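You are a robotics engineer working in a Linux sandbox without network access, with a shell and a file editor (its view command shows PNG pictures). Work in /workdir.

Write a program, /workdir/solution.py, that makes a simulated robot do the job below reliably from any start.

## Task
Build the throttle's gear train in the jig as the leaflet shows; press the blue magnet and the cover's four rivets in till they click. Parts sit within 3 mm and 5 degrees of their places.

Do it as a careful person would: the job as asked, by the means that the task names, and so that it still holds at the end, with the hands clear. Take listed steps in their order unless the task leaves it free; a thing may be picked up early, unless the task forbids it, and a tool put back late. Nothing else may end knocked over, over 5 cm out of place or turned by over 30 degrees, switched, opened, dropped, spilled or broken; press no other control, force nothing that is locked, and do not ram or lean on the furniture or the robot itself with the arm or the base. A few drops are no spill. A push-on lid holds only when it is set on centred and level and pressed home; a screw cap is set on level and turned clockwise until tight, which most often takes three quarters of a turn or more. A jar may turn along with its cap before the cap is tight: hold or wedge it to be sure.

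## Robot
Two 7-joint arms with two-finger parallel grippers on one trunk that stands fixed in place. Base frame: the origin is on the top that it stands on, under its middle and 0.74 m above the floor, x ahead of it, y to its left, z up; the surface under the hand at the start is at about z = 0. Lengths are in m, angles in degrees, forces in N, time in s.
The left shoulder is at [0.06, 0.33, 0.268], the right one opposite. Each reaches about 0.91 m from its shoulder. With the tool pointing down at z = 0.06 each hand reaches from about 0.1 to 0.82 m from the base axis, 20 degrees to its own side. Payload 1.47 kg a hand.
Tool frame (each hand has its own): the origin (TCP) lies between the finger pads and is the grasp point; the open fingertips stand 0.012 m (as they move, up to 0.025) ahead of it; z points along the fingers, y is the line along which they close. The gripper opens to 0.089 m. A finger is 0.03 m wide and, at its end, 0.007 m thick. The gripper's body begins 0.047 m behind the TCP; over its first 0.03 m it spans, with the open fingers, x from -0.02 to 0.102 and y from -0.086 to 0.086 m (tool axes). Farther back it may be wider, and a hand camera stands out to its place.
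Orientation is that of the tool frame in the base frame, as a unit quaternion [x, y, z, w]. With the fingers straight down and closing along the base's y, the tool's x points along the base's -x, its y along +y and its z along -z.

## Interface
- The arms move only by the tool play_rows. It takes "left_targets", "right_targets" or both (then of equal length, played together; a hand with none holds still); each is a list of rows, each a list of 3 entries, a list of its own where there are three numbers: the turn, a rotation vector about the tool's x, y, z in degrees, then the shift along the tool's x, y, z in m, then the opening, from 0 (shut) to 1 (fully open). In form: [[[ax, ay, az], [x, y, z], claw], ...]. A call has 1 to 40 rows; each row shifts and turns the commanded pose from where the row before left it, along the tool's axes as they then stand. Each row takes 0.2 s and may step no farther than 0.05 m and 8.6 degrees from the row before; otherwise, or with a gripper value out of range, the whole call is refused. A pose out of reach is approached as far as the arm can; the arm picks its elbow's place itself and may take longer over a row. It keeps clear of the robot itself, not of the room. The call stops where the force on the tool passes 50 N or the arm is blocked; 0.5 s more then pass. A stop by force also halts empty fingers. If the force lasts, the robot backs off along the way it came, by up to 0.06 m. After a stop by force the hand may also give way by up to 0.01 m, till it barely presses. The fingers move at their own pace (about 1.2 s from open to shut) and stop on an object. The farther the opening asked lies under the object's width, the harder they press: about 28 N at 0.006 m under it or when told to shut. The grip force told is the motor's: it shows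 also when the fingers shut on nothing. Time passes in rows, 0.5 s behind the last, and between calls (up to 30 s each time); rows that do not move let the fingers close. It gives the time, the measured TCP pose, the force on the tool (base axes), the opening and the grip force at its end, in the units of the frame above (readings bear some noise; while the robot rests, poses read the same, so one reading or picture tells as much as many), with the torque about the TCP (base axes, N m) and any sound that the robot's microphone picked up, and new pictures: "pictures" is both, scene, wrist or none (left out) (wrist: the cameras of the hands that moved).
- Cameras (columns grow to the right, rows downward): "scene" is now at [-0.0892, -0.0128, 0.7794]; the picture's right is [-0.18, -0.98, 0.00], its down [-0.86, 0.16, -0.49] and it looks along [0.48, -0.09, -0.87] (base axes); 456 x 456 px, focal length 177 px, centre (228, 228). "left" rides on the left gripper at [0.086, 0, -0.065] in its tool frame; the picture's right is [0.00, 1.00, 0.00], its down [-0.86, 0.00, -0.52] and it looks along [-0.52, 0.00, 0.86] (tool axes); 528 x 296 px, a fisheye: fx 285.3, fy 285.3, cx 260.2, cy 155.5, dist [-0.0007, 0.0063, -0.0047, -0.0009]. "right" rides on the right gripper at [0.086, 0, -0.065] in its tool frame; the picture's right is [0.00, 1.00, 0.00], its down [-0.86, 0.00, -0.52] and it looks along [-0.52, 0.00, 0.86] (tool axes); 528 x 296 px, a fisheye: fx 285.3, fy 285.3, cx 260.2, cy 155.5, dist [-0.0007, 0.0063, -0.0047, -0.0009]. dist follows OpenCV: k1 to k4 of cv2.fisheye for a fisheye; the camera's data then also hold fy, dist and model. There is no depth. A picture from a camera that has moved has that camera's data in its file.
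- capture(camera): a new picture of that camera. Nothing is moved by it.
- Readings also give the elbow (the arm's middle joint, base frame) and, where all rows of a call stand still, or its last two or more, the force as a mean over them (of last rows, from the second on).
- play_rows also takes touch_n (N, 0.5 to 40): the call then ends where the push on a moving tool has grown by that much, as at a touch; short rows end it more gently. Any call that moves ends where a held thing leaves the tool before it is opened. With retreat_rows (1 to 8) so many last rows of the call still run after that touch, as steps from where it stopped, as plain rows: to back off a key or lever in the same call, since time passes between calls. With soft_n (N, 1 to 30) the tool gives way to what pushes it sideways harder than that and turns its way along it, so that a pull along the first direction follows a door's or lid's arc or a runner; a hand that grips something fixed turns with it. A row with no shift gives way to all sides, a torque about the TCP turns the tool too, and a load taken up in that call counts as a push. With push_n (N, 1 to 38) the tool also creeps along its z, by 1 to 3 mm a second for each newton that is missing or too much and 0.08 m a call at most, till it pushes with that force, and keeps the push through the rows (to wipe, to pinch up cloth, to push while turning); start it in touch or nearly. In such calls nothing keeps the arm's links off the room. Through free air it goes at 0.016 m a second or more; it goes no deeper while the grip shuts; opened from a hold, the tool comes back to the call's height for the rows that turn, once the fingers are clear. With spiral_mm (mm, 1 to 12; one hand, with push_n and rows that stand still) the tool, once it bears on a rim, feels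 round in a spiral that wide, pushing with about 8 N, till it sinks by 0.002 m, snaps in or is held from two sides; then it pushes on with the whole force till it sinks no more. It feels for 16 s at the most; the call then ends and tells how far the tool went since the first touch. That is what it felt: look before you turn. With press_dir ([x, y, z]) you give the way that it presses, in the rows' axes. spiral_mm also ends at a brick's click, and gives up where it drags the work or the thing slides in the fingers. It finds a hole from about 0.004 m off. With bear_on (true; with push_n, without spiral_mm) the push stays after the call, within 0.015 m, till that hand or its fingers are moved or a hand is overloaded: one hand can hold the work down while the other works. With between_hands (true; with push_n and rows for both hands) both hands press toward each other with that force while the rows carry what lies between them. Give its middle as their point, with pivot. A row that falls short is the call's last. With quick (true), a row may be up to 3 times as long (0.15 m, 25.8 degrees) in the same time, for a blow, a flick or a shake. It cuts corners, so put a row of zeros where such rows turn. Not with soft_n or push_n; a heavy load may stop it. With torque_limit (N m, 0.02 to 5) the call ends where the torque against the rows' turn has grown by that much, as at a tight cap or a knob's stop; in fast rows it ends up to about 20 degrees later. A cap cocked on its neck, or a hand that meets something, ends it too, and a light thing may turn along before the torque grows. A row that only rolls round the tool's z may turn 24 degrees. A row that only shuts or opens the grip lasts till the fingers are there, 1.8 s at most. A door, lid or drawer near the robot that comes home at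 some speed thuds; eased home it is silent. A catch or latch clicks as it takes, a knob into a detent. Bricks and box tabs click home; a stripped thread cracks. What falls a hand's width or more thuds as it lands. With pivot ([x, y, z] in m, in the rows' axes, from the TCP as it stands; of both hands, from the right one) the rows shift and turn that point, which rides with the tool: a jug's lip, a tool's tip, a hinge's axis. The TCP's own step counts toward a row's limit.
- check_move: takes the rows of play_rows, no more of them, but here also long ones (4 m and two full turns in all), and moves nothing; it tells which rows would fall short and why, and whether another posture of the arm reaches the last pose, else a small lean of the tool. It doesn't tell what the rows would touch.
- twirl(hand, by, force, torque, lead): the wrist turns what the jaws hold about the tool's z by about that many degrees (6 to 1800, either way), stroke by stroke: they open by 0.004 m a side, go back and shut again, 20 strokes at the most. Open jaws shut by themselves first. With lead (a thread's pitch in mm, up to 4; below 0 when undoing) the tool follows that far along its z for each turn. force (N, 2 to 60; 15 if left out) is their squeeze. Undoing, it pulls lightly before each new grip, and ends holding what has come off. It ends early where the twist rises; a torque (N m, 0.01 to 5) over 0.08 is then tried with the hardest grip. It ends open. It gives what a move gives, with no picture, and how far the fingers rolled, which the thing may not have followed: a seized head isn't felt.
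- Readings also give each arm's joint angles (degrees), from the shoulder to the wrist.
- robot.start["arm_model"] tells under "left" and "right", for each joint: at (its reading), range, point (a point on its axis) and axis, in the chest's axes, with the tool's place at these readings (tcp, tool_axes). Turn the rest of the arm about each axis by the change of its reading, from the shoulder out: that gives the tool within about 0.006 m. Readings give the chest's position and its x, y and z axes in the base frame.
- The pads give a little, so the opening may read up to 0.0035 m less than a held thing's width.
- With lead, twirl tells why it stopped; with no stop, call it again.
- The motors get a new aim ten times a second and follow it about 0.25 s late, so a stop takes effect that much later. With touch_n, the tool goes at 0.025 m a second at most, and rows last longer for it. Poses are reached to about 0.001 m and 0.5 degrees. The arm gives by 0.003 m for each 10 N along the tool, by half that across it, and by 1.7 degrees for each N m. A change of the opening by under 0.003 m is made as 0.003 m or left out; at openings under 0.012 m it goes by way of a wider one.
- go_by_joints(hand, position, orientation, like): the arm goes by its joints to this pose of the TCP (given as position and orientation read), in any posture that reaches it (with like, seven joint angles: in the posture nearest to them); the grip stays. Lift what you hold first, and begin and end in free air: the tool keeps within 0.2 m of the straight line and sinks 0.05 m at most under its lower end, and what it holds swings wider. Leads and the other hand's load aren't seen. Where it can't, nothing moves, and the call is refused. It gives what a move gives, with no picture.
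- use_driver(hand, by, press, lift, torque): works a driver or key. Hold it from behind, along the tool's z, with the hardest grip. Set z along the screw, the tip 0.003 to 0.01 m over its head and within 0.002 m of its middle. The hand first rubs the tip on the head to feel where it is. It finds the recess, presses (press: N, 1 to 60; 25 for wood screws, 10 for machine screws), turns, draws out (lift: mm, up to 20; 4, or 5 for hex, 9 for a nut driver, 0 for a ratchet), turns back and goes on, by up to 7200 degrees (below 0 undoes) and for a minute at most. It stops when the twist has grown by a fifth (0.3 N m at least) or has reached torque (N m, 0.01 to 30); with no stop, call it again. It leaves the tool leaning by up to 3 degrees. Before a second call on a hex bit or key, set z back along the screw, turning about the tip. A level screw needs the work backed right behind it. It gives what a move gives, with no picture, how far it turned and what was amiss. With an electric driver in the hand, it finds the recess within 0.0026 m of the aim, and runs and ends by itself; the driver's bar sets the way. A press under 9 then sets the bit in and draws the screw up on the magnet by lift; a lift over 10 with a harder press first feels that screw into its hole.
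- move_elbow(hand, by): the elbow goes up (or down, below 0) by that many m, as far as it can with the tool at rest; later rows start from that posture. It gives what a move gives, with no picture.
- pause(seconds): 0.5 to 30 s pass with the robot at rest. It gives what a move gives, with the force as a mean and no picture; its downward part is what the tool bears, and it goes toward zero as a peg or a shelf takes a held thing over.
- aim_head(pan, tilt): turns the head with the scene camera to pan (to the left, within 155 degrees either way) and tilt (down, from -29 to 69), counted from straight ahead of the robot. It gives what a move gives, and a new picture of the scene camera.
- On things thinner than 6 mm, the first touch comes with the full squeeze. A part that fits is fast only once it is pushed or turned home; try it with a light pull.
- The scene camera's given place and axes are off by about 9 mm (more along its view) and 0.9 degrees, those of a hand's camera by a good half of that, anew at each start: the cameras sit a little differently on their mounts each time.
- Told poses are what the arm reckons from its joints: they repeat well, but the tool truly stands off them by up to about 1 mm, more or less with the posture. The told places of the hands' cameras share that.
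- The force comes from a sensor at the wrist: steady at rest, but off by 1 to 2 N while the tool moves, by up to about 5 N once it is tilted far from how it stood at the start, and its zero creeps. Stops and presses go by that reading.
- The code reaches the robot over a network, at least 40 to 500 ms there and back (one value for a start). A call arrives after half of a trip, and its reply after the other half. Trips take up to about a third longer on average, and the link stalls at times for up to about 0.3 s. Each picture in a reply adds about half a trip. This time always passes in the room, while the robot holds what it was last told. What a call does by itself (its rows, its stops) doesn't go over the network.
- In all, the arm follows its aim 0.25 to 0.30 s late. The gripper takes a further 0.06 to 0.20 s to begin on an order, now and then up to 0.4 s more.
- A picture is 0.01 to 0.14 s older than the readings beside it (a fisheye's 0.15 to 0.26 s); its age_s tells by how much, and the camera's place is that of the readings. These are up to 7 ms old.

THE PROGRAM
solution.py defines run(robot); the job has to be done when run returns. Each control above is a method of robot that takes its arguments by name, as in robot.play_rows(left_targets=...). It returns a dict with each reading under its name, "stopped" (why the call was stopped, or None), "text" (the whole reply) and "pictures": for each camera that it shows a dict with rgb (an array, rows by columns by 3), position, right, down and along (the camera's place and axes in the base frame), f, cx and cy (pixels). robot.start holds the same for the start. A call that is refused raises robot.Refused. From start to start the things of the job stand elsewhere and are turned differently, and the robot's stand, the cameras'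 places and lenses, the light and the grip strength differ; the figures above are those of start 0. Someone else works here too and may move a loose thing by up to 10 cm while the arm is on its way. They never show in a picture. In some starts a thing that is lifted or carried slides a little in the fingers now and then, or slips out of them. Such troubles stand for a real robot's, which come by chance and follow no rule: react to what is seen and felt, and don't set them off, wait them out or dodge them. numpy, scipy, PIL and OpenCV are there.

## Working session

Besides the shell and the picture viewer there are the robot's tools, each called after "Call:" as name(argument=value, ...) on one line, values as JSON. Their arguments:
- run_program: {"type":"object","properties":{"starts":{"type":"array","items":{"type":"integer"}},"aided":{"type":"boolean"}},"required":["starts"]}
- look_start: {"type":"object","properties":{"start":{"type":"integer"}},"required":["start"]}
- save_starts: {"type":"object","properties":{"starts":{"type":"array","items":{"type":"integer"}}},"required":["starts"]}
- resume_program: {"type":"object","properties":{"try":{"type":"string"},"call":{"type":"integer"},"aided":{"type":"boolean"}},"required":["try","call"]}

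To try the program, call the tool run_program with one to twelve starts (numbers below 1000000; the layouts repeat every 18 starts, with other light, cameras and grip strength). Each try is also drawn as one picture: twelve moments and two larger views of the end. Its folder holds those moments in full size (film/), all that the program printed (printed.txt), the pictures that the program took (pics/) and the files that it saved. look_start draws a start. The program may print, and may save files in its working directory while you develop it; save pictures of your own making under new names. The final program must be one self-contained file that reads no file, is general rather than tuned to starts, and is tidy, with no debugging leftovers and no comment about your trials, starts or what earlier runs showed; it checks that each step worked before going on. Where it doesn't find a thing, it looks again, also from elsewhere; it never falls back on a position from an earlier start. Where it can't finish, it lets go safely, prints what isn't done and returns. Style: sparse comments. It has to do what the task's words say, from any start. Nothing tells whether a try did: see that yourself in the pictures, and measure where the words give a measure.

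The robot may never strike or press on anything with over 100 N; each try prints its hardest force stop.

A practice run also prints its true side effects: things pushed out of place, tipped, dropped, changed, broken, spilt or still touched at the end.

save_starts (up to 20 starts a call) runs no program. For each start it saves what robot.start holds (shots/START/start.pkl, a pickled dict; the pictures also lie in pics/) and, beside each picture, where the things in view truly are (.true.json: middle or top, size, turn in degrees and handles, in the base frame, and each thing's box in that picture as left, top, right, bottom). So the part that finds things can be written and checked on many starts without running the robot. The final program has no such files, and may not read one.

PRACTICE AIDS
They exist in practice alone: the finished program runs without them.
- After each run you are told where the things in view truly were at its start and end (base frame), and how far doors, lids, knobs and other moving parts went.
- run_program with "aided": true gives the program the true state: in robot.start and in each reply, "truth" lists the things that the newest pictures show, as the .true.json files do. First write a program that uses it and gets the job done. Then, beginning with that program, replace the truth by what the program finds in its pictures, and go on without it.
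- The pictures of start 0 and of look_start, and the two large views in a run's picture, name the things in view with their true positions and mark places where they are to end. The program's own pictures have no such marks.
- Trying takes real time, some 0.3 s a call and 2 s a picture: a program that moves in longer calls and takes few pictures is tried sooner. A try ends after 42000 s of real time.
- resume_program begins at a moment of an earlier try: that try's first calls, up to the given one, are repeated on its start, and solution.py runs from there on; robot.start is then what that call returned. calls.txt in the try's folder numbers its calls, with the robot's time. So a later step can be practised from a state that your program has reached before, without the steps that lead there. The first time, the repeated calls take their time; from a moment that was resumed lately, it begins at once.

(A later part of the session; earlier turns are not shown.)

```bash
cd /workdir && cat src/a_core.py src/b_cell.py
```

```text
"""Assembles the throttle's gear train: motor, axle, spring, gear, magnet, idler, cover, rivets."""
import cv2
import numpy as np
from scipy import ndimage as ndi
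from scipy.optimize import least_squares
from scipy.sparse.csgraph import dijkstra
from scipy.spatial import cKDTree
from scipy.spatial.transform import Rotation as Rot

MM = 1e-3
UP = np.array([0.0, 0.0, 1.0])
HANDS = ('left', 'right')


class Trouble(Exception):
    """A step did not work and may be tried again."""


# ---------------------------------------------------------------- geometry

def mm(*v):
    return np.array(v, float) * MM


def unit(v):
    v = np.asarray(v, float)
    return v / (np.linalg.norm(v, axis=-1, keepdims=True) + 1e-12)


def norm(v):
    return float(np.linalg.norm(v))


def turn(axis, degrees):
    return Rot.from_rotvec(unit(axis) * np.radians(degrees)).as_matrix()


def angle(a, b):
    return float(np.degrees(np.arccos(np.clip(unit(a) @ unit(b), -1, 1))))


def heading(v):
    return float(np.degrees(np.arctan2(v[1], v[0])))


def swing(a, b):
    """The shortest rotation that takes direction a to direction b."""
    axis = np.cross(a, b)
    if norm(axis) < 1e-9:
        axis = np.cross(a, [0.6, 0.8, 0.0])
    return turn(axis, angle(a, b))


class Pose:
    def __init__(self, p=(0, 0, 0), R=np.eye(3)):
        self.p, self.R = np.array(p, float), np.array(R, float)

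    def __matmul__(self, other):
        if isinstance(other, Pose):
            return Pose(self.p + self.R @ other.p, self.R @ other.R)
        return np.asarray(other, float) @ self.R.T + self.p

    def inv(self):
        return Pose(-self.R.T @ self.p, self.R.T)

    def moved(self, shift):
        return Pose(self.p + shift, self.R)

    def turned(self, R, about):
        return Pose(about + R @ (self.p - about), R @ self.R)

    def angle_to(self, other):
        return float(np.degrees(Rot.from_matrix(self.R.T @ other.R).magnitude()))

    @property
    def axis(self):
        return self.R[:, 2]


def flat(x, y, yaw=0.0, z=0.0):
    return Pose([x, y, z], turn(UP, yaw))


def tool_axes(yaw, pitch=0.0, roll=0.0):
    """Fingers down at zero; with pitch they point away from the camera's side."""
    return turn(UP, yaw) @ turn([0, 1, 0], -pitch) @ turn([1, 0, 0], roll) @ np.diag([-1.0, 1.0, -1.0])


def ring(centre, radius, n=24):
    a = np.arange(n) * 2 * np.pi / n
    out = np.stack([np.cos(a), np.sin(a), 0 * a], -1)
    return np.asarray(centre) + radius * out, out


def prism(x, y, z0, z1, hx=0.0, hy=0.0, r=0.0, yaw=0.0):
    """An upright box of half sides hx, hy, grown sideways by r; all in mm."""
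    return Pose(mm(x, y, (z0 + z1) / 2), turn(UP, yaw)), mm(hx, hy, (z1 - z0) / 2, r)


def placed(pose, prisms):
    return [(pose @ frame, size) for frame, size in prisms]


def distance(prisms, points, radii=0.0, reach=0.05):
    """Signed distance of each ball to the nearest prism, exact up to reach."""
    shape = points.shape[:-1]
    pts = points.reshape(-1, 3)
    rad = np.broadcast_to(radii, shape).reshape(-1)
    best = np.full(len(pts), reach)
    for frame, size in prisms:
        off = pts - frame.p
        near = np.flatnonzero(np.einsum('ij,ij->i', off, off) < (norm(size[:3]) + size[3] + rad + reach) ** 2)
        if len(near):
            q = np.abs(off[near] @ frame.R) - size[:3]
            side = np.hypot(*np.maximum(q[:, :2], 0).T) + np.minimum(q[:, :2].max(1), 0) - size[3]
            d = np.hypot(np.maximum(side, 0), np.maximum(q[:, 2], 0)) + np.minimum(np.maximum(side, q[:, 2]), 0)
            best[near] = np.minimum(best[near], d - rad[near])
    return best.reshape(shape)


def hidden(prisms, eye, points, gap=1.5 * MM):
    """Tells for each point whether a prism stands between it and the eye."""
    out = np.zeros(len(points), bool)
    length = np.linalg.norm(eye - points, axis=1)
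    for frame, size in prisms:
        o = (points - frame.p) @ frame.R
        d = unit(eye - points) @ frame.R
        d[np.abs(d) < 1e-9] = 1e-9
        half = size[:3] + [size[3], size[3], 0]
        a, b = (-half - o) / d, (half - o) / d
        t0 = np.maximum(np.minimum(a, b).max(1), gap)
        t1 = np.minimum(np.maximum(a, b).min(1), length)
        hit = np.flatnonzero((t0 < t1) & ~out)
        if len(hit) and size[3] > 0:
            t = t0[hit, None] + (t1 - t0)[hit, None] * np.linspace(0, 1, 15)
            q = np.abs(o[hit, None, :2] + t[..., None] * d[hit, None, :2]) - size[:2]
            hit = hit[(np.linalg.norm(np.maximum(q, 0), axis=-1) < size[3]).any(1)]
        out[hit] = True
    return out


# ---------------------------------------------------------------- cameras

class View:
    """A picture; the error of the camera's mount is shared with the arm and refined there."""

    def __init__(self, picture, mount, tool=None, width=None):
        self.rgb = picture['rgb']
        self.focal = np.array([picture['f'], picture.get('fy', picture['f'])])
        self.centre = np.array([picture['cx'], picture['cy']])
        self.dist = picture.get('dist')
        axes = np.array([picture['right'], picture['down'], picture['along']]).T
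        self.told = Pose(picture['position'], Rot.from_matrix(axes).as_matrix())
        self.mount, self.tool, self.width = mount, tool, width
        self.shades = None
        self.size = np.array(self.rgb.shape[1::-1])
        self.grey = self.rgb.mean(2, dtype=np.float32)
        self.light = np.log(self.grey + 10)

    def pose(self, error=None):
        e = self.mount if error is None else error
        return self.told @ Pose(e[:3], Rot.from_rotvec(e[3:]).as_matrix())

    @property
    def eye(self):
        return self.told @ self.mount[:3]

    def _stretch(self, t):
        if self.dist is None:
            return np.tan(t) / t
        k, t2 = self.dist, t * t
        return 1 + t2 * (k[0] + t2 * (k[1] + t2 * (k[2] + t2 * k[3])))

    def project(self, points, error=None):
        q = self.pose(error).inv() @ points
        r = np.hypot(q[..., 0], q[..., 1]) + 1e-12
        t = np.arctan2(r, q[..., 2])
        return q[..., :2] * (t * self._stretch(np.minimum(t, 1.3)) / r)[..., None] * self.focal + self.centre

    def rays(self, uv):
        xy = (np.asarray(uv, float) - self.centre) / self.focal
        td = np.linalg.norm(xy, axis=-1, keepdims=True) + 1e-12
        t = td
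        for _ in range(4):
            t = td / self._stretch(t)
        return np.concatenate([np.sin(t) * xy / td, np.cos(t)], -1) @ self.pose().R.T

    def on_level(self, uv, z):
        d = self.rays(uv)
        return self.eye + d * (z - self.eye[2]) / np.minimum(d[..., 2:], -1e-3)

    def inside(self, uv, border=3):
        return ((uv > border) & (uv < self.size - 1 - border)).all(-1)

    def sample(self, image, points):
        uv = self.project(points).astype(np.float32)
        return cv2.remap(image, uv[..., 0], uv[..., 1], cv2.INTER_LINEAR)

    def edges(self, image, uv, normal, reach):
        """Where the image rises most steeply along each normal, and how steeply."""
        s = np.arange(-reach - 0.75, reach + 0.76, 0.25)
        q = (uv[:, None] + s[:, None] * normal[:, None])
        v = ndi.map_coordinates(ndi.spline_filter(image, output=np.float32), [q[..., 1], q[..., 0]],
                                prefilter=False, mode='nearest')
        g = v[:, 4:] - v[:, :-4]
        i, k = g[:, 1:-1].argmax(1) + 1, np.arange(len(uv))
        a, b, c = g[k, i - 1], g[k, i], g[k, i + 1]
        off = s[i + 2] + 0.25 * np.clip(0.5 * (a - c) / np.minimum(a - 2 * b + c, -1e-9), -1, 1)
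        return uv + off[:, None] * normal, b * ((b >= a) & (b >= c) & self.inside(uv))

    def normals(self, points, along, outward):
        uv = self.project(points)
        t = self.project(points + 1e-4 * along) - uv
        n = unit(np.stack([t[:, 1], -t[:, 0]], -1))
        return uv, n * np.sign(((self.project(points + 1e-4 * outward) - uv) * n).sum(1))[:, None]


def plane_grid(pose, half_x, half_y, step):
    x, y = np.meshgrid(np.arange(-half_x, half_x + step / 2, step),
                       np.arange(-half_y, half_y + step / 2, step), indexing='ij')
    return pose @ np.stack([x, y, 0 * x], -1)


# ---------------------------------------------------------------- the arm

FULL_OPEN = 0.0888
CAMERA = Pose([0.086, 0, -0.065], [[0, -0.857, -0.516], [1, 0, 0], [0, -0.516, 0.857]])


def tip_reach(width):
    """How far the fingertips stand ahead of the TCP at this opening."""
    return MM * float(np.interp(width / MM, [0, 8, 18, 27, 40, 53, 71, 89],
                                [24.4, 25.0, 25.2, 25.0, 24.2, 22.6, 18.5, 12.3]))


def finger_prisms(width):
    w, tip = width / MM / 2, tip_reach(width) / MM
    return [prism(0, s * (w + t / 2), tip - back, tip - front, 15, t / 2)
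            for s in (-1, 1) for t, front, back in ((6.5, 0, 10), (12.5, 10, 37), (18, 37, 60))]


def hand_balls(width):
    """Balls (x, y, z, radius) that stand for the gripper, in the tool frame."""
    w, tip = width / MM / 2, tip_reach(width) / MM
    knee = np.array([np.interp(2 * w, [0, 35, 89], v) for v in ([48, 62, 80], [-44, -49, -67])])
    balls = []
    for s in (-1, 1):
        for x in np.linspace(-13.5, 13.5, 9):
            balls += [(x, s * (w + y), tip - z, 1.5) for y in (1.5, 5) for z in (1.5, 5, 8.5)]
        for x in np.linspace(-12, 12, 5):
            balls += [(x, s * (w + y), tip - z, 3) for y in (3, 9.5) for z in (13, 19, 25, 31, 37)]
        root = np.array([w + 9, tip - 42])
        for f in np.linspace(0, 1, 6):
            y, z = root + f * (knee - root)
            balls += [(0, s * y, z, 8)] + [(x, s * ((w + 6) * (1 - f) + 18 * f), root[1] - f * 25, 7) for x in (-8, 8)]
        balls += [(0, s * (knee[0] + 50) / 2, (knee[1] - 85) / 2, 8)]
    for z, hx in ((-55, 13), (-68, 16), (-85, 20), (-105, 24), (-125, 27), (-145, 29)):
        balls += [(x, y, z, 9) for x in (-hx, 0, hx) for y in np.linspace(-45, 45, 7)]
    balls += [(x, y, z, 10) for x, z in ((84, -72), (97, -66), (103, -80), (90, -86)) for y in (-5, 5)]
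    balls += [(x, 0, -120 + 0.66 * (x - 37), 9) for x in (45, 60, 75)]
    balls += [(x, y, -51, 4.5) for x in (-17, 17) for y in np.linspace(-48, 48, 13)]
    balls += [(x, y, z, 5) for x in (-51, -43, -35) for y in (-12.5, -4, 4, 12.5) for z in (-84, -94, -104, -115)]
    balls += [(0, 0, z, 44) for z in (-175, -205, -235, -262)] + [(0, y, -165, 14) for y in (-50, 50)]
    return np.array(balls) * MM


class Chain:
    """Kinematics of one arm, for many postures at once."""

    def __init__(self, start, hand):
        model = start['arm_model'][hand]
        chest = Pose(start['chest position'], np.array(start['chest axes']).T)
        self.rest, self.limits = np.array(model['at']), np.array(model['range'])
        self.points, self.axes = chest @ model['point'], unit(np.array(model['axis']) @ chest.R.T)
        self.tool = chest @ Pose(model['tcp'], Rot.from_matrix(np.array(model['tool_axes']).T).as_matrix())
        self.cross = np.cross(np.eye(3), self.axes[:, None])
        self.shoulder = self.points[0]

    def forward(self, q):
        a = np.radians(np.atleast_2d(q) - self.rest)[..., None, None]
        steps = np.eye(3) + np.sin(a) * self.cross + (1 - np.cos(a)) * (self.cross @ self.cross)
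        R, t = np.broadcast_to(np.eye(3), (len(a), 3, 3)), np.zeros((len(a), 3))
        points, axes = [], []
        for i in range(7):
            points.append(R @ self.points[i] + t)
            axes.append(R @ self.axes[i])
            R = R @ steps[:, i]
            t = points[-1] - R @ self.points[i]
        return R @ self.tool.p + t, R @ self.tool.R, np.stack(points, 1), np.stack(axes, 1)

    def pose(self, q):
        p, R, _, _ = self.forward(q)
        return Pose(p[0], R[0])

    def solve(self, poses, seeds, rounds=30):
        """Joint angles for the poses, the third joint held near its seed, and their strain."""
        goal_p, goal_R = np.array([x.p for x in poses]), np.array([x.R for x in poses])
        q = np.array(seeds, float)
        third = q[:, 2].copy()
        for k in range(rounds):
            p, R, points, axes = self.forward(q)
            error = np.hstack([goal_p - p, 0.3 * Rot.from_matrix(goal_R @ R.transpose(0, 2, 1)).as_rotvec()])
            J = np.concatenate([np.cross(axes, p[:, None] - points), 0.3 * axes], 2)
            inverse = J @ np.linalg.inv(J.transpose(0, 2, 1) @ J + 1e-4 * np.eye(6))
            pull = np.zeros_like(q)
            if k < rounds - 6:
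                pull[:, 2] = 0.6 * (third - q[:, 2])
            step = pull + (inverse @ (np.degrees(error) - (pull[:, None] @ J)[:, 0])[..., None])[..., 0]
            q += step * np.minimum(1, 30 / (np.abs(step).max(1, keepdims=True) + 1e-9))
        q[:, 0::2] = (q[:, 0::2] + 180) % 360 - 180
        return q, np.where(np.linalg.norm(error, axis=1) < 3e-4, self.strain(q), np.inf)

    def strain(self, q):
        """Low for an easy posture with the elbow up, infinite at a joint's limit or with the wrist at the shoulder."""
        room = np.minimum(q - self.limits[:, 0], self.limits[:, 1] - q)
        tight = (np.maximum(0, 1 - room / [50, 30, 50, 15, 40, 30, 55]) ** 2).sum(1)
        cost = 3 * tight + (q[:, 2] / 70) ** 2 + (q[:, 4] / 130) ** 2 + np.maximum(0, 1 - q[:, 3] / 50) ** 2 * 6
        cost += 5 * np.maximum(0, 1 - np.abs(q[:, 5]) / 25) ** 2 + 0.6 * (q[:, 5] < 0)
        folded = q[:, 3] > 171.5 - 6 * np.abs(np.sin(np.radians(q[:, 4])))
        return np.where((room > [8, 6, 8, 3, 8, 6, 8]).all(1) & ~folded, cost, np.inf)

    def postures(self, poses):
        """For each pose a few postures and their strains."""
        options = [(0, 0, 50), (45, 0, 50), (-45, 0, 50), (0, 100, 60), (0, -100, 60), (0, 0, -40)]
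        seeds = []
        for pose in poses:
            wrist = pose.p - 0.25 * pose.axis - self.shoulder
            first = heading(wrist) * np.sign(self.axes[0, 2])
            seeds += [[first, 0, third, 130, fifth, sixth, 0] for third, fifth, sixth in options]
        seeds = np.array(seeds, float)
        goals = [pose for pose in poses for _ in options]
        _, R, _, axes = self.forward(seeds)
        want = np.array([g.R[:, 1] for g in goals])
        seeds[:, 6] = np.degrees(np.arctan2((np.cross(R[:, :, 1], want) * axes[:, 6]).sum(1),
                                            (R[:, :, 1] * want).sum(1)))
        q, cost = self.solve(goals, seeds)
        return q.reshape(len(poses), -1, 7), cost.reshape(len(poses), -1)

    def link_balls(self, q):
        """Centres of balls along upper arm, forearm and wrist, and their radii."""
        p, R, points, axes = self.forward(q)
        shoulder, elbow, wrist = points[:, 1], points[:, 3], points[:, 5]
        flange = p - 0.25 * R[:, :, 2]
        bend = wrist + axes[:, 4] * (((elbow - wrist) * axes[:, 4]).sum(1, keepdims=True) * 0.65)
        runs = [(shoulder, elbow, 5, 0.075), (elbow, bend, 3, 0.07), (bend, wrist, 5, 0.052), (wrist, flange, 3, 0.05)]
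        centres = [a + f * (b - a) for a, b, n, _ in runs for f in np.linspace(0, 1, n + 1)[1:]]
< truncated lines 347-408 >
...g')
        for _ in range(tries):
            miss, askew = goal.p - self.pose.p, self.pose.angle_to(goal) > 0.6
            if norm(miss * [1, 1, 0.5]) < within and not askew:
                break
            R = goal.R @ self.pose.R.T @ self.aim.R if askew else self.aim.R
            if self.line(Pose(self.aim.p + miss * (1 if norm(miss) > 1.2 * MM else 0.7), R))['stopped']:
                raise Trouble('the hand met something')
        if norm(goal.p - self.pose.p) > 2.5 * MM:
            raise Trouble('a pose is out of reach')
        if norm(self.aim.p - self.pose.p) > 1.5 * MM or self.aim.angle_to(self.pose) > 1:
            self.aim = self.pose

    def swing_to(self, q, halvings=2):
        goal = self.chain.pose(q)
        try:
            reply = self.call('go_by_joints', hand=self.hand, position=goal.p.tolist(),
                              orientation=Rot.from_matrix(goal.R).as_quat().tolist(), like=[float(v) for v in q])
        except self.robot.Refused as refusal:
            if not halvings:
                raise Trouble(f'a move was refused: {refusal}')
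            self.swing_to((self.joints + q) / 2, halvings - 1)
            return self.swing_to(q, halvings - 1)
        self.aim = self.pose if reply['stopped'] else goal
        if reply['stopped'] or norm(self.pose.p - goal.p) > 5 * MM:
            self.aim = self.pose
            raise Trouble('the arm did not get there')

    def grip(self, width):
        self.opening = width
        return self.play([self.row()])

    def look(self):
        picture = self.call('capture', camera=self.hand)['pictures'][self.hand]
        return View(picture, self.mount, self.pose, self.width)
# ---------------------------------------------------------------- the things of the job

# The jig's frame lies on the bench under the throttle shaft; its y runs to the motor's pocket.
FLOOR, POST_TOP, BOSS_TOP, SHAFT_TOP = 77, 99, 85, 114
AXLE_Y, MOTOR_Y = 36, 62
POSTS = [(-52.15, 0), (-43.15, MOTOR_Y), (43.15, MOTOR_Y), (52.15, 0)]
JIG_HOLES = [(x, y, POST_TOP, 3.28) for x, y in POSTS] + [(0, AXLE_Y, BOSS_TOP, 3.2), (0, MOTOR_Y, FLOOR, 15.3)]


def egg(z0, z1, big, small):
    """The housing's outline: round at both ends and tapered between them."""
    slope = np.degrees(np.arcsin((big - small) / MOTOR_Y))
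    half = MOTOR_Y / 2 * np.cos(np.radians(slope))
    return ([prism(0, 0, z0, z1, r=big), prism(0, MOTOR_Y, z0, z1, r=small)]
            + [prism(s * (big - small) / 2, MOTOR_Y / 2, z0, z1, 0, half, small, s * slope) for s in (-1, 1)])


def wall(z0, z1, big, small):
    """A thin wall along that outline."""
    corners = ([(big * np.cos(a), big * np.sin(a)) for a in np.radians(np.linspace(172, 368, 7))]
               + [(small * np.cos(a), MOTOR_Y + small * np.sin(a)) for a in np.radians(np.linspace(8, 172, 5))])
    pairs = zip(np.array(corners), np.roll(corners, -1, 0))
    return [prism(*(a + b) / 2, z0, z1, norm(b - a) / 2, 0, 1.4, heading(b - a)) for a, b in pairs]


JIG = (egg(68, FLOOR, 37, 28) + wall(FLOOR, 83, 31.5, 22.5)
       + [prism(x, y, 70, POST_TOP, r=6.5) for x, y in POSTS]
       + [prism(0, y, 70, FLOOR, abs(x), 0, 8.5) for x, y in POSTS[:2]]
       + [prism(0, 0, FLOOR, SHAFT_TOP, r=4.3), prism(0, 0, FLOOR, 87, r=11.3),
          prism(0, AXLE_Y, FLOOR, BOSS_TOP, r=5.5), prism(0, MOTOR_Y, 12, 70, r=20),
          prism(0, 0, 12, 70, 52, 26), prism(54, 0, 12, 58, 7, 46), prism(0, 28, 0, 11, 65, 85)]
       + [prism(x, y, 11, 18, r=6) for x in (-55, 55) for y in (-47, 103)])
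MAST = [prism(0, 0, 0, 60, r=52), prism(10, 0, 40, 106, 63, 27), prism(-30, 0, 0, 800, 45, 5, 18)]
SIGN_FRAME = [prism(585, 0, 270, 1200, 200, 1200)]
UNSEEN = [prism(420, 0, 0, 268, 180, 700), prism(100, 0, 0, 118, 300, 500)]


class Cell:
    """Both arms and what is known to stand around them."""

    def __init__(self, robot):
        self.readings = dict(robot.start)
        self.arms = {hand: Arm(robot, hand, self.readings) for hand in HANDS}
        self.jig = None
        self.fixtures = {}
        self.unseen = []
        self.parts = []
        self.views = []

    def other(self, arm):
        return self.arms['left' if arm.hand == 'right' else 'right']

    @property
    def clicks(self):
        return sum(arm.clicks for arm in self.arms.values())

    def part(self, name):
        """A part of that kind that is still to be fitted, if possible one whose place is known."""
        return min((part for part in self.parts if part.name == name and not part.fitted), key=lambda part: part.missing)

    def solids(self, without=()):
        out = MAST + [p for prisms in self.fixtures.values() for p in prisms]
        for part in self.parts:
            if part.pose is not None and part not in without:
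                out = out + part.prisms()
        return out

    def supports(self):
        return self.solids([part for part in self.parts if not part.fitted])

    def obstacles(self, without=()):
        return self.solids(without) + self.unseen

    def bases(self, margin=0):
        return [prism(*arm.chain.shoulder[:2] / MM, 0, top, r=radius) for arm in self.arms.values()
                for top, radius in ((200, 64), (135, 64 + margin))]

    def hand_room(self, poses, width, without=()):
        """The gripper's least distance from the things around it, for each pose."""
        balls = hand_balls(width)
        points = np.array([pose @ balls[:, :3] for pose in poses])
        room = distance(self.obstacles(without) + self.bases(21), points, balls[:, 3], 0.02)
        return np.minimum(room, points[..., 2] - balls[:, 3]).min(1)

    def arm_room(self, arm, q, other_q=None):
        """The least distance of the arm's links from the things and of all of it from the robot."""
        links, radii = arm.chain.link_balls(q)
        room = np.minimum(distance(self.obstacles(), links, radii), links[..., 2] - radii).min(1)
        p, R, _, _ = arm.chain.forward(q)
        coarse = mm((0, 0, 0, 35), (0, 35, -60, 45), (0, -35, -60, 45), (0, 0, -120, 58), (90, 0, -78, 28),
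                    (0, 0, -190, 45))
        hand = p[:, None] + coarse[:, :3] @ R.transpose(0, 2, 1)
        mine, my_radii = np.concatenate([links, hand], 1), np.r_[radii, coarse[:, 3]]

        def gap(a, ra, b, rb):
            return (np.linalg.norm(a[:, :, None] - b[:, None], axis=-1) - ra[:, None] - rb).min((1, 2))

        other = self.other(arm)
        other_q = other.joints if other_q is None else other_q
        theirs = np.vstack([other.chain.link_balls(other_q)[0][0], other.chain.pose(other_q) @ coarse[:, :3],
                            other.chain.shoulder])
        room = np.minimum(room, gap(mine, my_radii, theirs[None], np.r_[my_radii, 0.095]) - 0.05)
        own = np.concatenate([np.broadcast_to(arm.chain.shoulder, (len(p), 1, 3)), links[:, :5]], 1)
        room = np.minimum(room, gap(mine[:, 12:], my_radii[12:], own, np.r_[0.095, radii[:5]]) + 0.01)
        room = np.minimum(room, gap(hand, coarse[:, 3], links[:, 6:11], radii[6:11]) + 0.01)
        room = np.minimum(room, distance(self.bases(24), hand[:, 1:], coarse[1:, 3]).min(1))
        return np.minimum(room, distance(self.bases(), links[:, 8:], radii[8:]).min(1) + 0.01)

    def tool_room(self, arm, poses):
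        """The least distance of the gripper and what it holds from the things around, for each pose."""
        room = self.hand_room(poses, arm.width)
        if arm.held:
            outline = arm.held.grasp @ arm.held.outline()
            points = np.array([pose @ outline for pose in poses])
            room = np.minimum(room, np.minimum(distance(self.solids(), points), points[..., 2]).min(1))
        return room

    def swing_room(self, arm, q0, q1):
        q = np.linspace(q0, q1, int(np.abs(q1 - q0).max() / 3) + 3)
        poses = [Pose(p, R) for p, R in zip(*arm.chain.forward(q)[:2])]
        return np.minimum(self.tool_room(arm, poses), self.arm_room(arm, q) + 0.01)

    def ladder(self, arm, q):
        """The posture and others with the hand ever higher over the same spot."""
        rungs, pose = [q], arm.chain.pose(q)
        for rise in (0.025, 0.055, 0.09, 0.14, 0.22):
            high, cost = arm.chain.solve([pose.moved(UP * rise)], rungs[-1:], 16)
            if np.isfinite(cost[0]) and np.abs(high[0] - rungs[-1]).max() < 40:
                rungs.append(high[0])
        return rungs

    def home(self, arm, near, outward=0.0, ahead=0.3):
        """A posture with the hand high in front of the shoulder."""
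        side = np.sign(arm.chain.shoulder[1])
        spot = arm.chain.shoulder + turn(UP, side * outward) @ [ahead, 0, 0.08]
        q, cost = arm.chain.postures([Pose(spot, tool_axes(yaw)) for yaw in range(0, 360, 30)])
        q, cost = q[:, 0], cost[:, 0]
        return q[np.argmin(cost + np.abs(q[:, 6] - near[6]) / 90)]

    def route(self, arm, goal):
        """The postures to pass on the shortest free way to the goal, or None."""
        def free(a, b):
            room = self.swing_room(arm, a, b)
            return room.min() > min(0.015, 0.8 * room[0] - 0.5 * MM, 0.8 * room[-1] - 0.5 * MM, room[0], room[-1]) - 1e-4

        start = arm.joints
        if free(start, goal):
            return [goal]
        nodes = self.ladder(arm, start) + self.ladder(arm, goal)[::-1]
        homes = [self.home(arm, near, *where) for near in (start, goal) for where in ((0, 0.3), (-35, 0.3), (0, 0.2))]
        nodes = np.array(nodes[:1] + homes + arm.trail + nodes[1:])
        rooms = [self.swing_room(arm, q, q)[0] for q in nodes]
        cost = 40 + np.abs(nodes[:, None] - nodes).max(2)
        bad = [k for k, room in enumerate(rooms[1:-1], 1) if room < min(0.004, rooms[0], rooms[-1])]
        cost[bad], cost[:, bad], cost[0, -1], good = np.inf, np.inf, np.inf, set()
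        while True:
            before = dijkstra(cost, indices=0, return_predecessors=True)[1]
            if before[-1] < 0:
                return None
            path = [len(nodes) - 1]
            while path[0]:
                path.insert(0, before[path[0]])
            for a, b in zip(path, path[1:]):
                if (a, b) not in good and not free(nodes[a], nodes[b]):
                    cost[a, b] = np.inf
                    break
                good.add((a, b))
            else:
                return list(nodes[path[1:]])

    def travel(self, arm, goal):
        """Brings the arm to a posture; the other arm makes way."""
        self.park(self.other(arm))
        self.follow(arm, goal)

    def follow(self, arm, goal):
        stops = self.route(arm, goal)
        if stops is None:
            raise Trouble('no free way for the arm')
        arm.trail = arm.trail[-4:] + [arm.joints] + stops
        while stops:
            q = np.linspace(arm.joints, stops[0], 9)
            p = arm.chain.forward(q)[0]
            bow = np.linalg.norm(p - np.linspace(p[0], p[-1], 9), axis=1).max()
            if bow > 0.12 or p[:, 2].min() < min(p[0, 2], p[-1, 2]) - 0.03:
                stops.insert(0, q[4])
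            elif np.abs(q[-1] - q[0]).max() > 0.3:
                arm.swing_to(stops.pop(0))
            else:
                stops.pop(0)

    def parking(self, arm):
        """A posture as far out to the arm's own side as the sign's frame allows."""
        if arm.parking is None:
            for outward in (-30, -15, 0, 15, 30, 45, 60):
                q = self.home(arm, np.zeros(7), outward, 0.27)
                links, radii = arm.chain.link_balls(q)
                if arm.parking is not None and distance(self.fixtures['sign'], links, radii).min() < 0.025:
                    break
                arm.parking = q
        return arm.parking

    def park(self, arm):
        goal = self.parking(arm)
        if np.abs(arm.joints - goal).max() > 5:
            self.follow(arm, goal)

    def ranked(self, arm, poses, extra):
        """Safe postures for the poses, best first, as (cost, index of the pose, joint angles)."""
        q, cost = arm.chain.postures(poses)
        index, option = np.nonzero(np.isfinite(cost))
        if not len(index):
            return []
        q = q[index, option]
        room = self.arm_room(arm, q, self.parking(self.other(arm)))
        cost = (cost[index, option] + np.asarray(extra)[index] + np.maximum(0, 0.03 - room) * 60
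                + np.abs(q - arm.joints).max(1) / 400 + (np.maximum(0, q[:, 0] - 35) / 35) ** 2)
        return [(cost[k], index[k], q[k]) for k in np.argsort(cost) if room[k] > 0.005]

    def sight(self, view_or_pose, points, width, without=()):
        """Tells for each point whether the fingers and the known things leave it in sight."""
        if isinstance(view_or_pose, View):
            tool, eye = view_or_pose.tool, view_or_pose.eye
        else:
            tool, eye = view_or_pose, view_or_pose @ CAMERA.p
        fingers = [(frame, size + mm(2, 2, 2, 0)) for frame, size in finger_prisms(width)]
        return ~hidden(self.solids(without) + placed(tool, fingers), eye, points)

    def look(self, arm):
        self.views = self.views[-15:] + [arm.look()]
        return self.views[-1]

    def viewpoints(self, arm, target, stances, avoid, without):
        """Postures that centre the camera on the target; a stance is (distance, slant, cost)."""
        poses, extra = [], []
        for away, slant, cost in stances:
            for yaw in range(0, 360, 30):
                R = tool_axes(yaw, slant - 31)
                eye = target - R @ CAMERA.axis * away
                poses.append(Pose(eye - R @ CAMERA.p, R))
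                extra.append(cost + sum(max(0, 1 - angle(eye - target, e - target) / 45) * 6 for e in avoid))
        keep = np.flatnonzero(self.hand_room(poses, arm.width) > 0.012)
        around = ring(target, 0.008, 6)[0]
        parked = np.abs(arm.joints - self.parking(arm)).max() < 5
        extra = [extra[k] + 1.0 * parked + 8 * (~self.sight(poses[k], around, arm.width, without)).mean() for k in keep]
        ranked = self.ranked(arm, [poses[k] for k in keep], extra) if len(keep) else []
        return [(cost, arm, q) for cost, _, q in ranked[:3]]

    def look_at(self, target, away, slants=(0,), arms=None, avoid=(), without=()):
        """Takes a picture centred on the target, from another side than the given eyes."""
        plans = []
        for stances in ([(away, slant, 0.3 * k) for k, slant in enumerate(slants)],
                        [(away + more, slant, 1.5 + 20 * more) for more in (0, 0.07) for slant in (-45, -25, 10, 45)]):
            if min([plan[0] for plan in plans], default=np.inf) > 4:
                for arm in arms or self.arms.values():
                    plans += self.viewpoints(arm, target, stances, avoid, without)
        for _, arm, q in sorted(plans, key=lambda plan: plan[0]):
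            try:
                self.travel(arm, q)
                return self.look(arm)
            except Trouble as trouble:
                print('looking:', trouble)
        raise Trouble('no place to look from')
```

```bash
cd /workdir && sed -n 340,412p src/a_core.py
```

```text
        """Centres of balls along upper arm, forearm and wrist, and their radii."""
        p, R, points, axes = self.forward(q)
        shoulder, elbow, wrist = points[:, 1], points[:, 3], points[:, 5]
        flange = p - 0.25 * R[:, :, 2]
        bend = wrist + axes[:, 4] * (((elbow - wrist) * axes[:, 4]).sum(1, keepdims=True) * 0.65)
        runs = [(shoulder, elbow, 5, 0.075), (elbow, bend, 3, 0.07), (bend, wrist, 5, 0.052), (wrist, flange, 3, 0.05)]
        centres = [a + f * (b - a) for a, b, n, _ in runs for f in np.linspace(0, 1, n + 1)[1:]]
        centres += [wrist + s * 0.035 * axes[:, 5] for s in (-1, 1)]
        return np.stack(centres, 1), np.array([r for _, _, n, r in runs for _ in range(n)] + [0.05, 0.05])


class Arm:
    def __init__(self, robot, hand, readings):
        self.robot, self.hand, self.readings = robot, hand, readings
        self.chain = Chain(robot.start, hand)
        self.mount = np.zeros(6)
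        self.aim = self.pose
        self.opening = self.width
        self.held = self.parking = self.jig = None
        self.clicks, self.trail = 0, []

    def read(self, name):
        return np.array(self.readings[f'{self.hand}_{name}'], float)

    @property
    def pose(self):
        return Pose(self.read('position'), Rot.from_quat(self.read('orientation')).as_matrix())

    @property
    def joints(self):
        return self.read('joint angles')

    @property
    def width(self):
        return float(self.read('gripper_width'))

    @property
    def force(self):
        return self.read('contact_force')

    def call(self, control, **arguments):
        reply = getattr(self.robot, control)(**arguments)
        self.readings.update(reply)
        self.clicks += any('snap' in line or 'click' in line for line in reply['text'].split('\n') if 'heard' in line)
        return reply

    def play(self, rows, **options):
        return self.call('play_rows', **{f'{self.hand}_targets': rows}, **options)

    def row(self, rotation=(0, 0, 0), shift=(0, 0, 0)):
        return [[float(v) for v in rotation], [float(v) for v in shift], min(1.0, self.opening / FULL_OPEN)]

    def line(self, goal, step=0.03, **options):
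        """Moves the tool straight to the goal."""
        start = self.aim
        rotation = Rot.from_matrix(start.R.T @ goal.R).as_rotvec()
        n = int(np.clip(np.ceil(max(norm(goal.p - start.p) / step, np.degrees(norm(rotation)) / 7)), 1, 40))
        rows = [self.row(np.degrees(rotation) / n,
                         (goal.p - start.p) / n @ start.R @ Rot.from_rotvec(rotation * i / n).as_matrix())
                for i in range(n)]
        reply = self.play(rows, **options)
        self.aim = self.pose if reply['stopped'] else goal
        return reply

    def settle(self, goal, within=0.6 * MM, tries=3):
        """Moves in free air till the measured pose is the goal."""
        if norm(goal.p - self.aim.p) > 2 * MM or goal.angle_to(self.aim) > 1:
            if self.line(goal)['stopped']:
                raise Trouble('the hand met something')
        for _ in range(tries):
            miss, askew = goal.p - self.pose.p, self.pose.angle_to(goal) > 0.6
            if norm(miss * [1, 1, 0.5]) < within and not askew:
                break
```

```bash
cd /workdir && cat src/c_jig.py src/d_parts.py
```

```text
# ---------------------------------------------------------------- finding the jig

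def patch(prisms, z, step, without=(), grow=0.0):
    """Points at height z (mm) over the prisms' footprint."""
    def under(solids):
        level = [(Pose(frame.p * [1, 1, 0], frame.R), size) for frame, size in solids]
        return distance(level, points, reach=0.1)

    points = plane_grid(Pose(), 0.16, 0.16, step * MM).reshape(-1, 3)
    keep = under(prisms) < grow * MM
    if without:
        keep &= under(without) > 0
    return points[keep] + UP * z * MM


def match(terms, around, half, step, yaws, rises=(0.0,)):
    """Slides and turns a pattern over the bench; a term is ([(view, image)], level points, weight)."""
    reach = int(max(np.linalg.norm(points[:, :2], axis=1).max() for _, points, _ in terms) / step) + 2
    n = np.ceil(np.broadcast_to(half, 2) / step).astype(int)
    best = (-np.inf, None)
    for rise in rises:
        levels = [plane_grid(around.moved(UP * (points[0, 2] + rise)), *(n + reach) * step, step) for _, points, _ in terms]
        maps = [sum(view.sample(image, level) for view, image in term[0]) for term, level in zip(terms, levels)]
        for yaw in yaws:
            score = 0
            for image, (_, points, weight) in zip(maps, terms):
                cells = np.rint((points @ turn(UP, yaw).T)[:, :2] / step).astype(int) + reach
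                kernel = np.zeros((2 * reach + 1,) * 2, np.float32)
                np.add.at(kernel, tuple(cells.T), weight / len(points))
                score = score + cv2.matchTemplate(image, kernel, cv2.TM_CCORR)
            at = np.array(np.unravel_index(score.argmax(), score.shape))
            if score.max() > best[0]:
                best = (float(score.max()), around @ flat(*(at - n) * step, yaw, rise))
    return best


def bench_maps(view, around):
    """How much each pixel looks like the blue mat, and how much lighter than the mat it is."""
    points = plane_grid(around, 0.25, 0.4, 0.01)
    seen = view.inside(view.project(points))
    r, _, b = view.rgb.astype(np.float32).transpose(2, 0, 1)
    blueness = (b - r) / (b + r + 10)
    blue, light = (view.sample(image, points)[seen] for image in (blueness, view.light))
    mat = blue >= np.percentile(blue, 50)
    return (np.clip(blueness / np.median(blue[mat]) * 2.5 - 0.7, 0, 1).astype(np.float32),
            np.clip((view.light - np.median(light[mat])) / 0.4, -1, 1).astype(np.float32))


def find_jig(view, around, half, step, yaws):
    """The jig's rough pose: a light housing with a dark pocket over a dark plate on the mat."""
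    blue, light = bench_maps(view, around)
    eye = around.inv() @ view.eye
    pocket = [prism(0, MOTOR_Y, 0, 1, r=13)]
    housing = patch(egg(0, 1, 34, 25), FLOOR + 3, step / MM, [prism(0, MOTOR_Y, 0, 1, r=17)])
    plate = patch([prism(0, 28, 0, 1, 62, 82)], 11.5, step / MM)
    mat = patch([prism(0, 28, 0, 1, 82, 102)], 0, step / MM, [prism(0, 28, 0, 1, 68, 88)])
    plate, mat = (points[~hidden(JIG, eye, points)] for points in (plate, mat))
    terms = [(blue, mat, 1), (blue, housing, -0.5), (blue, plate, -0.5), (light, housing, 0.6),
             (light, plate, -0.3), (light, patch(pocket, FLOOR, step / MM), -0.3)]
    return match([([(view, image)], points, weight) for image, points, weight in terms], around, half, step, yaws)


def find_holes(view, jig):
    """The jig's pose that lays the pattern of its small holes over the picture."""
    terms = []
    for z in (POST_TOP, BOSS_TOP):
        centres = [mm(x, y, z) for x, y, top, _ in JIG_HOLES if top == z]
        for radii, weight in (((0.7, 2), -1), ((4.2, 5.2), 1)):
            points = np.vstack([ring(c, r * MM, 12)[0] for c in centres for r in radii])
            terms.append(([(view, view.light)], points, weight * len(centres) / 5))
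    return match(terms, jig, 0.022, 0.7 * MM, np.arange(-3, 3.1, 1), np.arange(-15, 16, 5) * MM)


def hole_edges(view, jig, holes, reach, in_sight=None):
    """Rim points of the dark holes in the jig's frame, with their places and normals in the picture."""
    rings = [ring(mm(x, y, z), r * MM, 24 if r < 8 else 48) for x, y, z, r in holes]
    points, outward = (np.vstack(v) for v in zip(*rings))
    uv, normal = view.normals(jig @ points, np.cross(UP, outward) @ jig.R.T, outward @ jig.R.T)
    uv, strength = view.edges(view.grey, uv, normal, reach)
    keep = strength > 0.06 * ndi.map_coordinates(view.grey, (uv + 2 * normal).T[::-1], order=1) + 2
    if in_sight:
        keep &= in_sight(jig @ (points + UP * MM))
    return points[keep], uv[keep], normal[keep]


def calibrate(views, guesses, mount, jig):
    """Fits the camera's mount and the jig's pose to pictures of the jig's holes."""
    def unpack(x):
        return jig @ flat(x[0], x[1], np.degrees(x[2])), [x[3:9] + e for e in x[9:].reshape(-1, 6)]

    def residuals(x):
        pose, errors = unpack(x)
        out = [((view.project(pose @ points, e) - uv) * normal).sum(1) * 0.6
               for view, e, (points, uv, normal) in zip(views, errors, seen)]
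        return np.concatenate(out + [x[3:6] / 0.02, x[6:9] / 0.03, x[9:] / 0.0005])

    x = np.r_[np.zeros(3), mount, np.zeros(6 * len(views))]
    for reach in (2.5, 1.5):
        seen = [hole_edges(view, guess, JIG_HOLES, reach) for view, guess in zip(views, guesses)]
        fit = least_squares(residuals, x, loss='soft_l1', f_scale=0.3, x_scale=1e-3, max_nfev=40)
        x = fit.x
        pose, errors = unpack(x)
        mount[:] = x[3:9]
        guesses = [view.pose() @ view.pose(e).inv() @ pose for view, e in zip(views, errors)]
    return pose, guesses, float(np.median(np.abs(fit.fun))) / 0.6


def locate_station(cell):
    """Finds the jig with the head camera, which tells where the arms may go."""
    picture = cell.readings['pictures'].get('scene')
    for pan, tilt in ((0, 62), (-20, 58), (20, 58), (0, 50), (0, 68), (None, None)):
        if picture is not None:
            view = View(picture, np.zeros(6))
            _, rough = find_jig(view, flat(0.35, 0), (0.27, 0.45), 0.005, range(-80, 81, 6))
            score, jig = find_jig(view, rough, 0.03, 0.003, range(-12, 13, 2))
            if score > 1.45:
                cell.jig, cell.unseen = jig, placed(jig, UNSEEN)
                cell.fixtures = {'jig': placed(jig, JIG), 'sign': placed(jig, SIGN_FRAME)}
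                return
        if pan is None:
            raise Trouble('the jig was not found')
        for arm in cell.arms.values():
            aside = arm.chain.shoulder + [0.27, 0, 0.1]
            arm.line(Pose(aside, arm.pose.R))
        picture = cell.arms['left'].call('aim_head', pan=pan, tilt=tilt)['pictures']['scene']


def calibrate_hand(cell, arm):
    """Looks at the jig from above, with the wrist turned four ways, and from both sides."""
    view = cell.look_at(cell.jig @ mm(0, 31, 90), 0.26, arms=[arm])
    _, jig = find_jig(view, cell.jig, 0.05, 0.002, range(-10, 11, 2))
    score, guess = find_holes(view, jig)
    if score < 0.35:
        raise Trouble("the jig's holes were not found")
    views, guesses = [view], [guess]
    jig, guesses, _ = calibrate(views, guesses, arm.mount, jig)
    plans = cell.ranked(arm, [Pose(jig @ mm(0, 31, 170), tool_axes(yaw)) for yaw in range(0, 360, 45)], np.zeros(8))
    if not plans:
        raise Trouble('the jig is out of reach')
    stops = [np.r_[plans[0][2][:6], last] for last in np.array([135, 45, -45, -135]) * np.copysign(1, arm.joints[6])]
    aside = [arm.chain.pose(stops[2]) @ Pose(mm(0, y, -20)) for y in (-120, 120)]
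    q, strain = arm.chain.solve(aside, stops[2:3] * 2, 16)
    for q in stops + list(q[np.isfinite(strain)]):
        try:
            cell.travel(arm, q)
        except Trouble:
            continue
        view = cell.look(arm)
        score, guess = find_holes(view, jig)
        if score > 0.35:
            views.append(view)
            guesses.append(guess)
    jig, _, miss = calibrate(views, guesses, arm.mount, jig)
    if len(views) < 4 or miss > 0.6:
        raise Trouble('the hand camera could not be calibrated')
    cell.jig = arm.jig = jig
    cell.fixtures['jig'] = placed(jig, JIG)
# ---------------------------------------------------------------- the loose parts

# Round parts from the foot up, as they stand when fitted: (z0, z1, radius, colour) in mm.
PROFILES = {
    'motor': [(0, 2, 14.5, 'grey'), (2, 7, 14.5, 'black'), (7, 50, 14.5, 'grey'), (50, 64, 5.5, 'brass')],
    'axle': [(0, 46, 3, 'grey')],
    'spring': [(0, 12, 15.3, 'brass')],
    'gear': [(0, 7.5, 28, 'orange'), (7.5, 16, 9.7, 'orange')],
    'magnet': [(0, 13, 9.8, 'blue')],
    'idler': [(0, 12, 6.9, 'white'), (12, 18.3, 20, 'white'), (18.3, 27, 7.2, 'white')],
    'rivet': [(0, 16, 2.9, 'red'), (16, 26, 7, 'red')],
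}
BORES = {'spring': (12.9, 12.9), 'gear': (4, 4), 'magnet': (4, 6.5), 'idler': (3.4, 3.4)}
# Tilts at which a round part can lie on the bench, the usual one first.
RESTS = {'motor': (0, 90, 180), 'axle': (90, 0), 'spring': (0, 90), 'gear': (0, 180, 155), 'magnet': (0, 180, 90),
         'idler': (0, 42, 180, 147), 'rivet': (90, 76, 110, 180)}
PLAIN = ('white', 'grey', 'black')
EAR_TOP, COVER_TOP, PLUG_TOP, PLUG_Y = 25.5, 47, 69, 26
COVER = (egg(0, COVER_TOP, 36, 27) + [prism(0, PLUG_Y, COVER_TOP, PLUG_TOP, 9.5, 17)]
         + [prism(0, y, 22, EAR_TOP, abs(x), 0, 8.2) for x, y in POSTS[:2]])
HOLDER = [prism(40, 312.6, 0, 20, 25, 50), prism(40, 312.6, 0, 3, 25, 67)] + [prism(40, y, 3, 6, r=4) for y in (254, 371)]
RACK = [prism(-80, -202, 0, 20, 20, 78), prism(-80, -202, 0, 3, 20, 94)] + [prism(-80, y, 3, 6, r=4) for y in (-115, -289)]
AXLE_STAND, HOLDER_TOP = mm(41, 347.5, 6), 20
# Where each part goes, and the height of its foot as it first meets the jig, as it is let go and when it is home.
SEATS = {'motor': ([(0, MOTOR_Y)], FLOOR, 44, 42), 'axle': ([(0, AXLE_Y)], BOSS_TOP, 72, 72),
         'spring': ([(0, 0)], SHAFT_TOP, 78, 78), 'gear': ([(0, 0)], SHAFT_TOP, 90, 90),
         'magnet': ([(0, 0)], SHAFT_TOP, 107, 106), 'idler': ([(0, AXLE_Y)], 118, 86, 86),
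         'cover': ([(0, 0)], 119, 78, 78), 'rivet': (POSTS, 103.5, 97.5, 89)}
SNAPS = ('magnet', 'rivet')
LEAFLET_SLOPE = Pose(mm(-94, 0, 0), turn([0, 1, 0], 29.3))
LEAFLET = placed(LEAFLET_SLOPE, [prism(38, y, 0, 303, 40, 43) for y in range(-172, 173, 86)])
BENCH = (-400, 430, -620, 690)


def circle(x, y, z, r, n=20):
    return ring(mm(x, y, z), r * MM / np.cos(np.pi / n) ** 0.6, n)[0]


def oblong(x, y, z, hx, hy):
    return mm(*[(x + i * hx, y + j * hy, z) for i in (-1, 1) for j in (-1, 1)])


class Part:
    """A part of round profile; its frame lies in the middle of its foot."""

    pose = grasp = last_seen = None
    fitted = racked = dropped = sought = False
    failures = decoys = ()
    relaid = 0

    def __init__(self, name):
        self.name, self.profile = name, PROFILES[name]
        self.height = self.profile[-1][1]
        self.middle = mm(0, 0, self.height / 2)
        self.colours = list(dict.fromkeys(section[3] for section in reversed(self.profile)))
        self.shape = [prism(0, 0, z0, z1, r=r) for z0, z1, r, _ in self.profile]
        self.rims = [(circle(0, 0, z0, r), circle(0, 0, z1, r)) for z0, z1, r, _ in self.profile]

    @property
    def missing(self):
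        return self.pose is None and self.grasp is None

    def lose(self, near):
        self.pose = self.grasp = None
        self.fitted = self.racked = self.sought = False
        self.last_seen = near

    def prisms(self):
        return placed(self.pose, self.shape)

    def outline(self):
        return np.vstack([rim for pair in self.rims for rim in pair])

    def lowest(self, pose):
        sine = np.hypot(*pose.axis[:2])
        return pose.p[2] + MM * min(z * pose.axis[2] - r * sine for z0, z1, r, _ in self.profile for z in (z0, z1))

    def rests(self):
        poses = [Pose(R=turn(UP, yaw) @ turn([0, 1, 0], tilt)) for tilt in RESTS[self.name]
                 for yaw in (range(0, 360, 24) if tilt % 180 else [0])]
        return [pose.moved(-UP * self.lowest(pose)) for pose in poses]

    def usual(self, pose):
        return abs(angle(pose.axis, UP) - RESTS[self.name][0]) < 3

    def faces(self, eye, up):
        """Convex patches (points, colour, amount) as seen from the eye, the hindmost first."""
        level, out = eye[2] / MM, []
        outward, sight = unit(self.rims[0][0] * [1, 1, 0]), unit(eye - self.middle)
        lit = (outward @ sight > 0) & ((2 * (outward @ sight)[:, None] * outward - sight) @ up > -0.25)
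        for (z0, z1, _, colour), rims in sorted(zip(self.profile, self.rims),
                                                key=lambda s: -abs(level - (s[0][0] + s[0][1]) / 2)):
            out.append((np.vstack(rims), colour, {'grey': 0.35, 'white': 0.4}.get(colour, 1)))
            if colour in PLAIN and lit.sum() > 1:
                out.append((np.vstack([rim[lit] for rim in rims]), colour, 1))
            if not z0 < level < z1:
                out.append((rims[int(level > z0)], colour, 1))
        if self.name in BORES and not 0 < level < self.height:
            ends = [circle(0, 0, z, r) for z, r in zip((0, self.height), BORES[self.name])]
            out.append((np.vstack(ends), 'through', 0) if self.name == 'spring' else (ends[int(level > 0)], None, 0))
        return out


class Cover(Part):
    """Its frame lies over the shaft, level with its lower edge."""

    def __init__(self):
        self.name, self.profile, self.colours = 'cover', None, ['black', 'white']
        self.height, self.middle, self.shape = PLUG_TOP, mm(0, PLUG_Y, 30), COVER
        self.rims = [np.vstack([circle(0, y, z, r, 32) for z in (0, COVER_TOP) for y, r in ((0, 36), (MOTOR_Y, 27))]),
                     np.vstack([oblong(0, PLUG_Y, z, 9.5, 17) for z in (COVER_TOP, PLUG_TOP)])]
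        self.ears = [np.vstack([circle(f * x, y, z, 8.2, 14) for f in (0.6, 1) for z in (22, EAR_TOP)]) for x, y in POSTS]

    def outline(self):
        return np.vstack([self.rims[0][::2], self.rims[1]] + [ear[28::2] for ear in self.ears])

    def lowest(self, pose):
        return (pose @ self.outline())[:, 2].min()

    def rests(self):
        return [flat(0, 0, yaw) for yaw in range(0, 360, 15)]

    def usual(self, pose):
        return True

    def faces(self, eye, up):
        holes = [np.vstack([circle(x, y, z, 3.6, 12) for z in (22, EAR_TOP)]) for x, y in POSTS]
        return ([(ear, 'black', 1) for ear in self.ears] + [(hole, 'through', 0) for hole in holes]
                + [(self.rims[0], 'black', 1), (oblong(0, -13.9, COVER_TOP, 9.5, 14.4), 'white', 0.85),
                   (self.rims[1], 'black', 1)])
```

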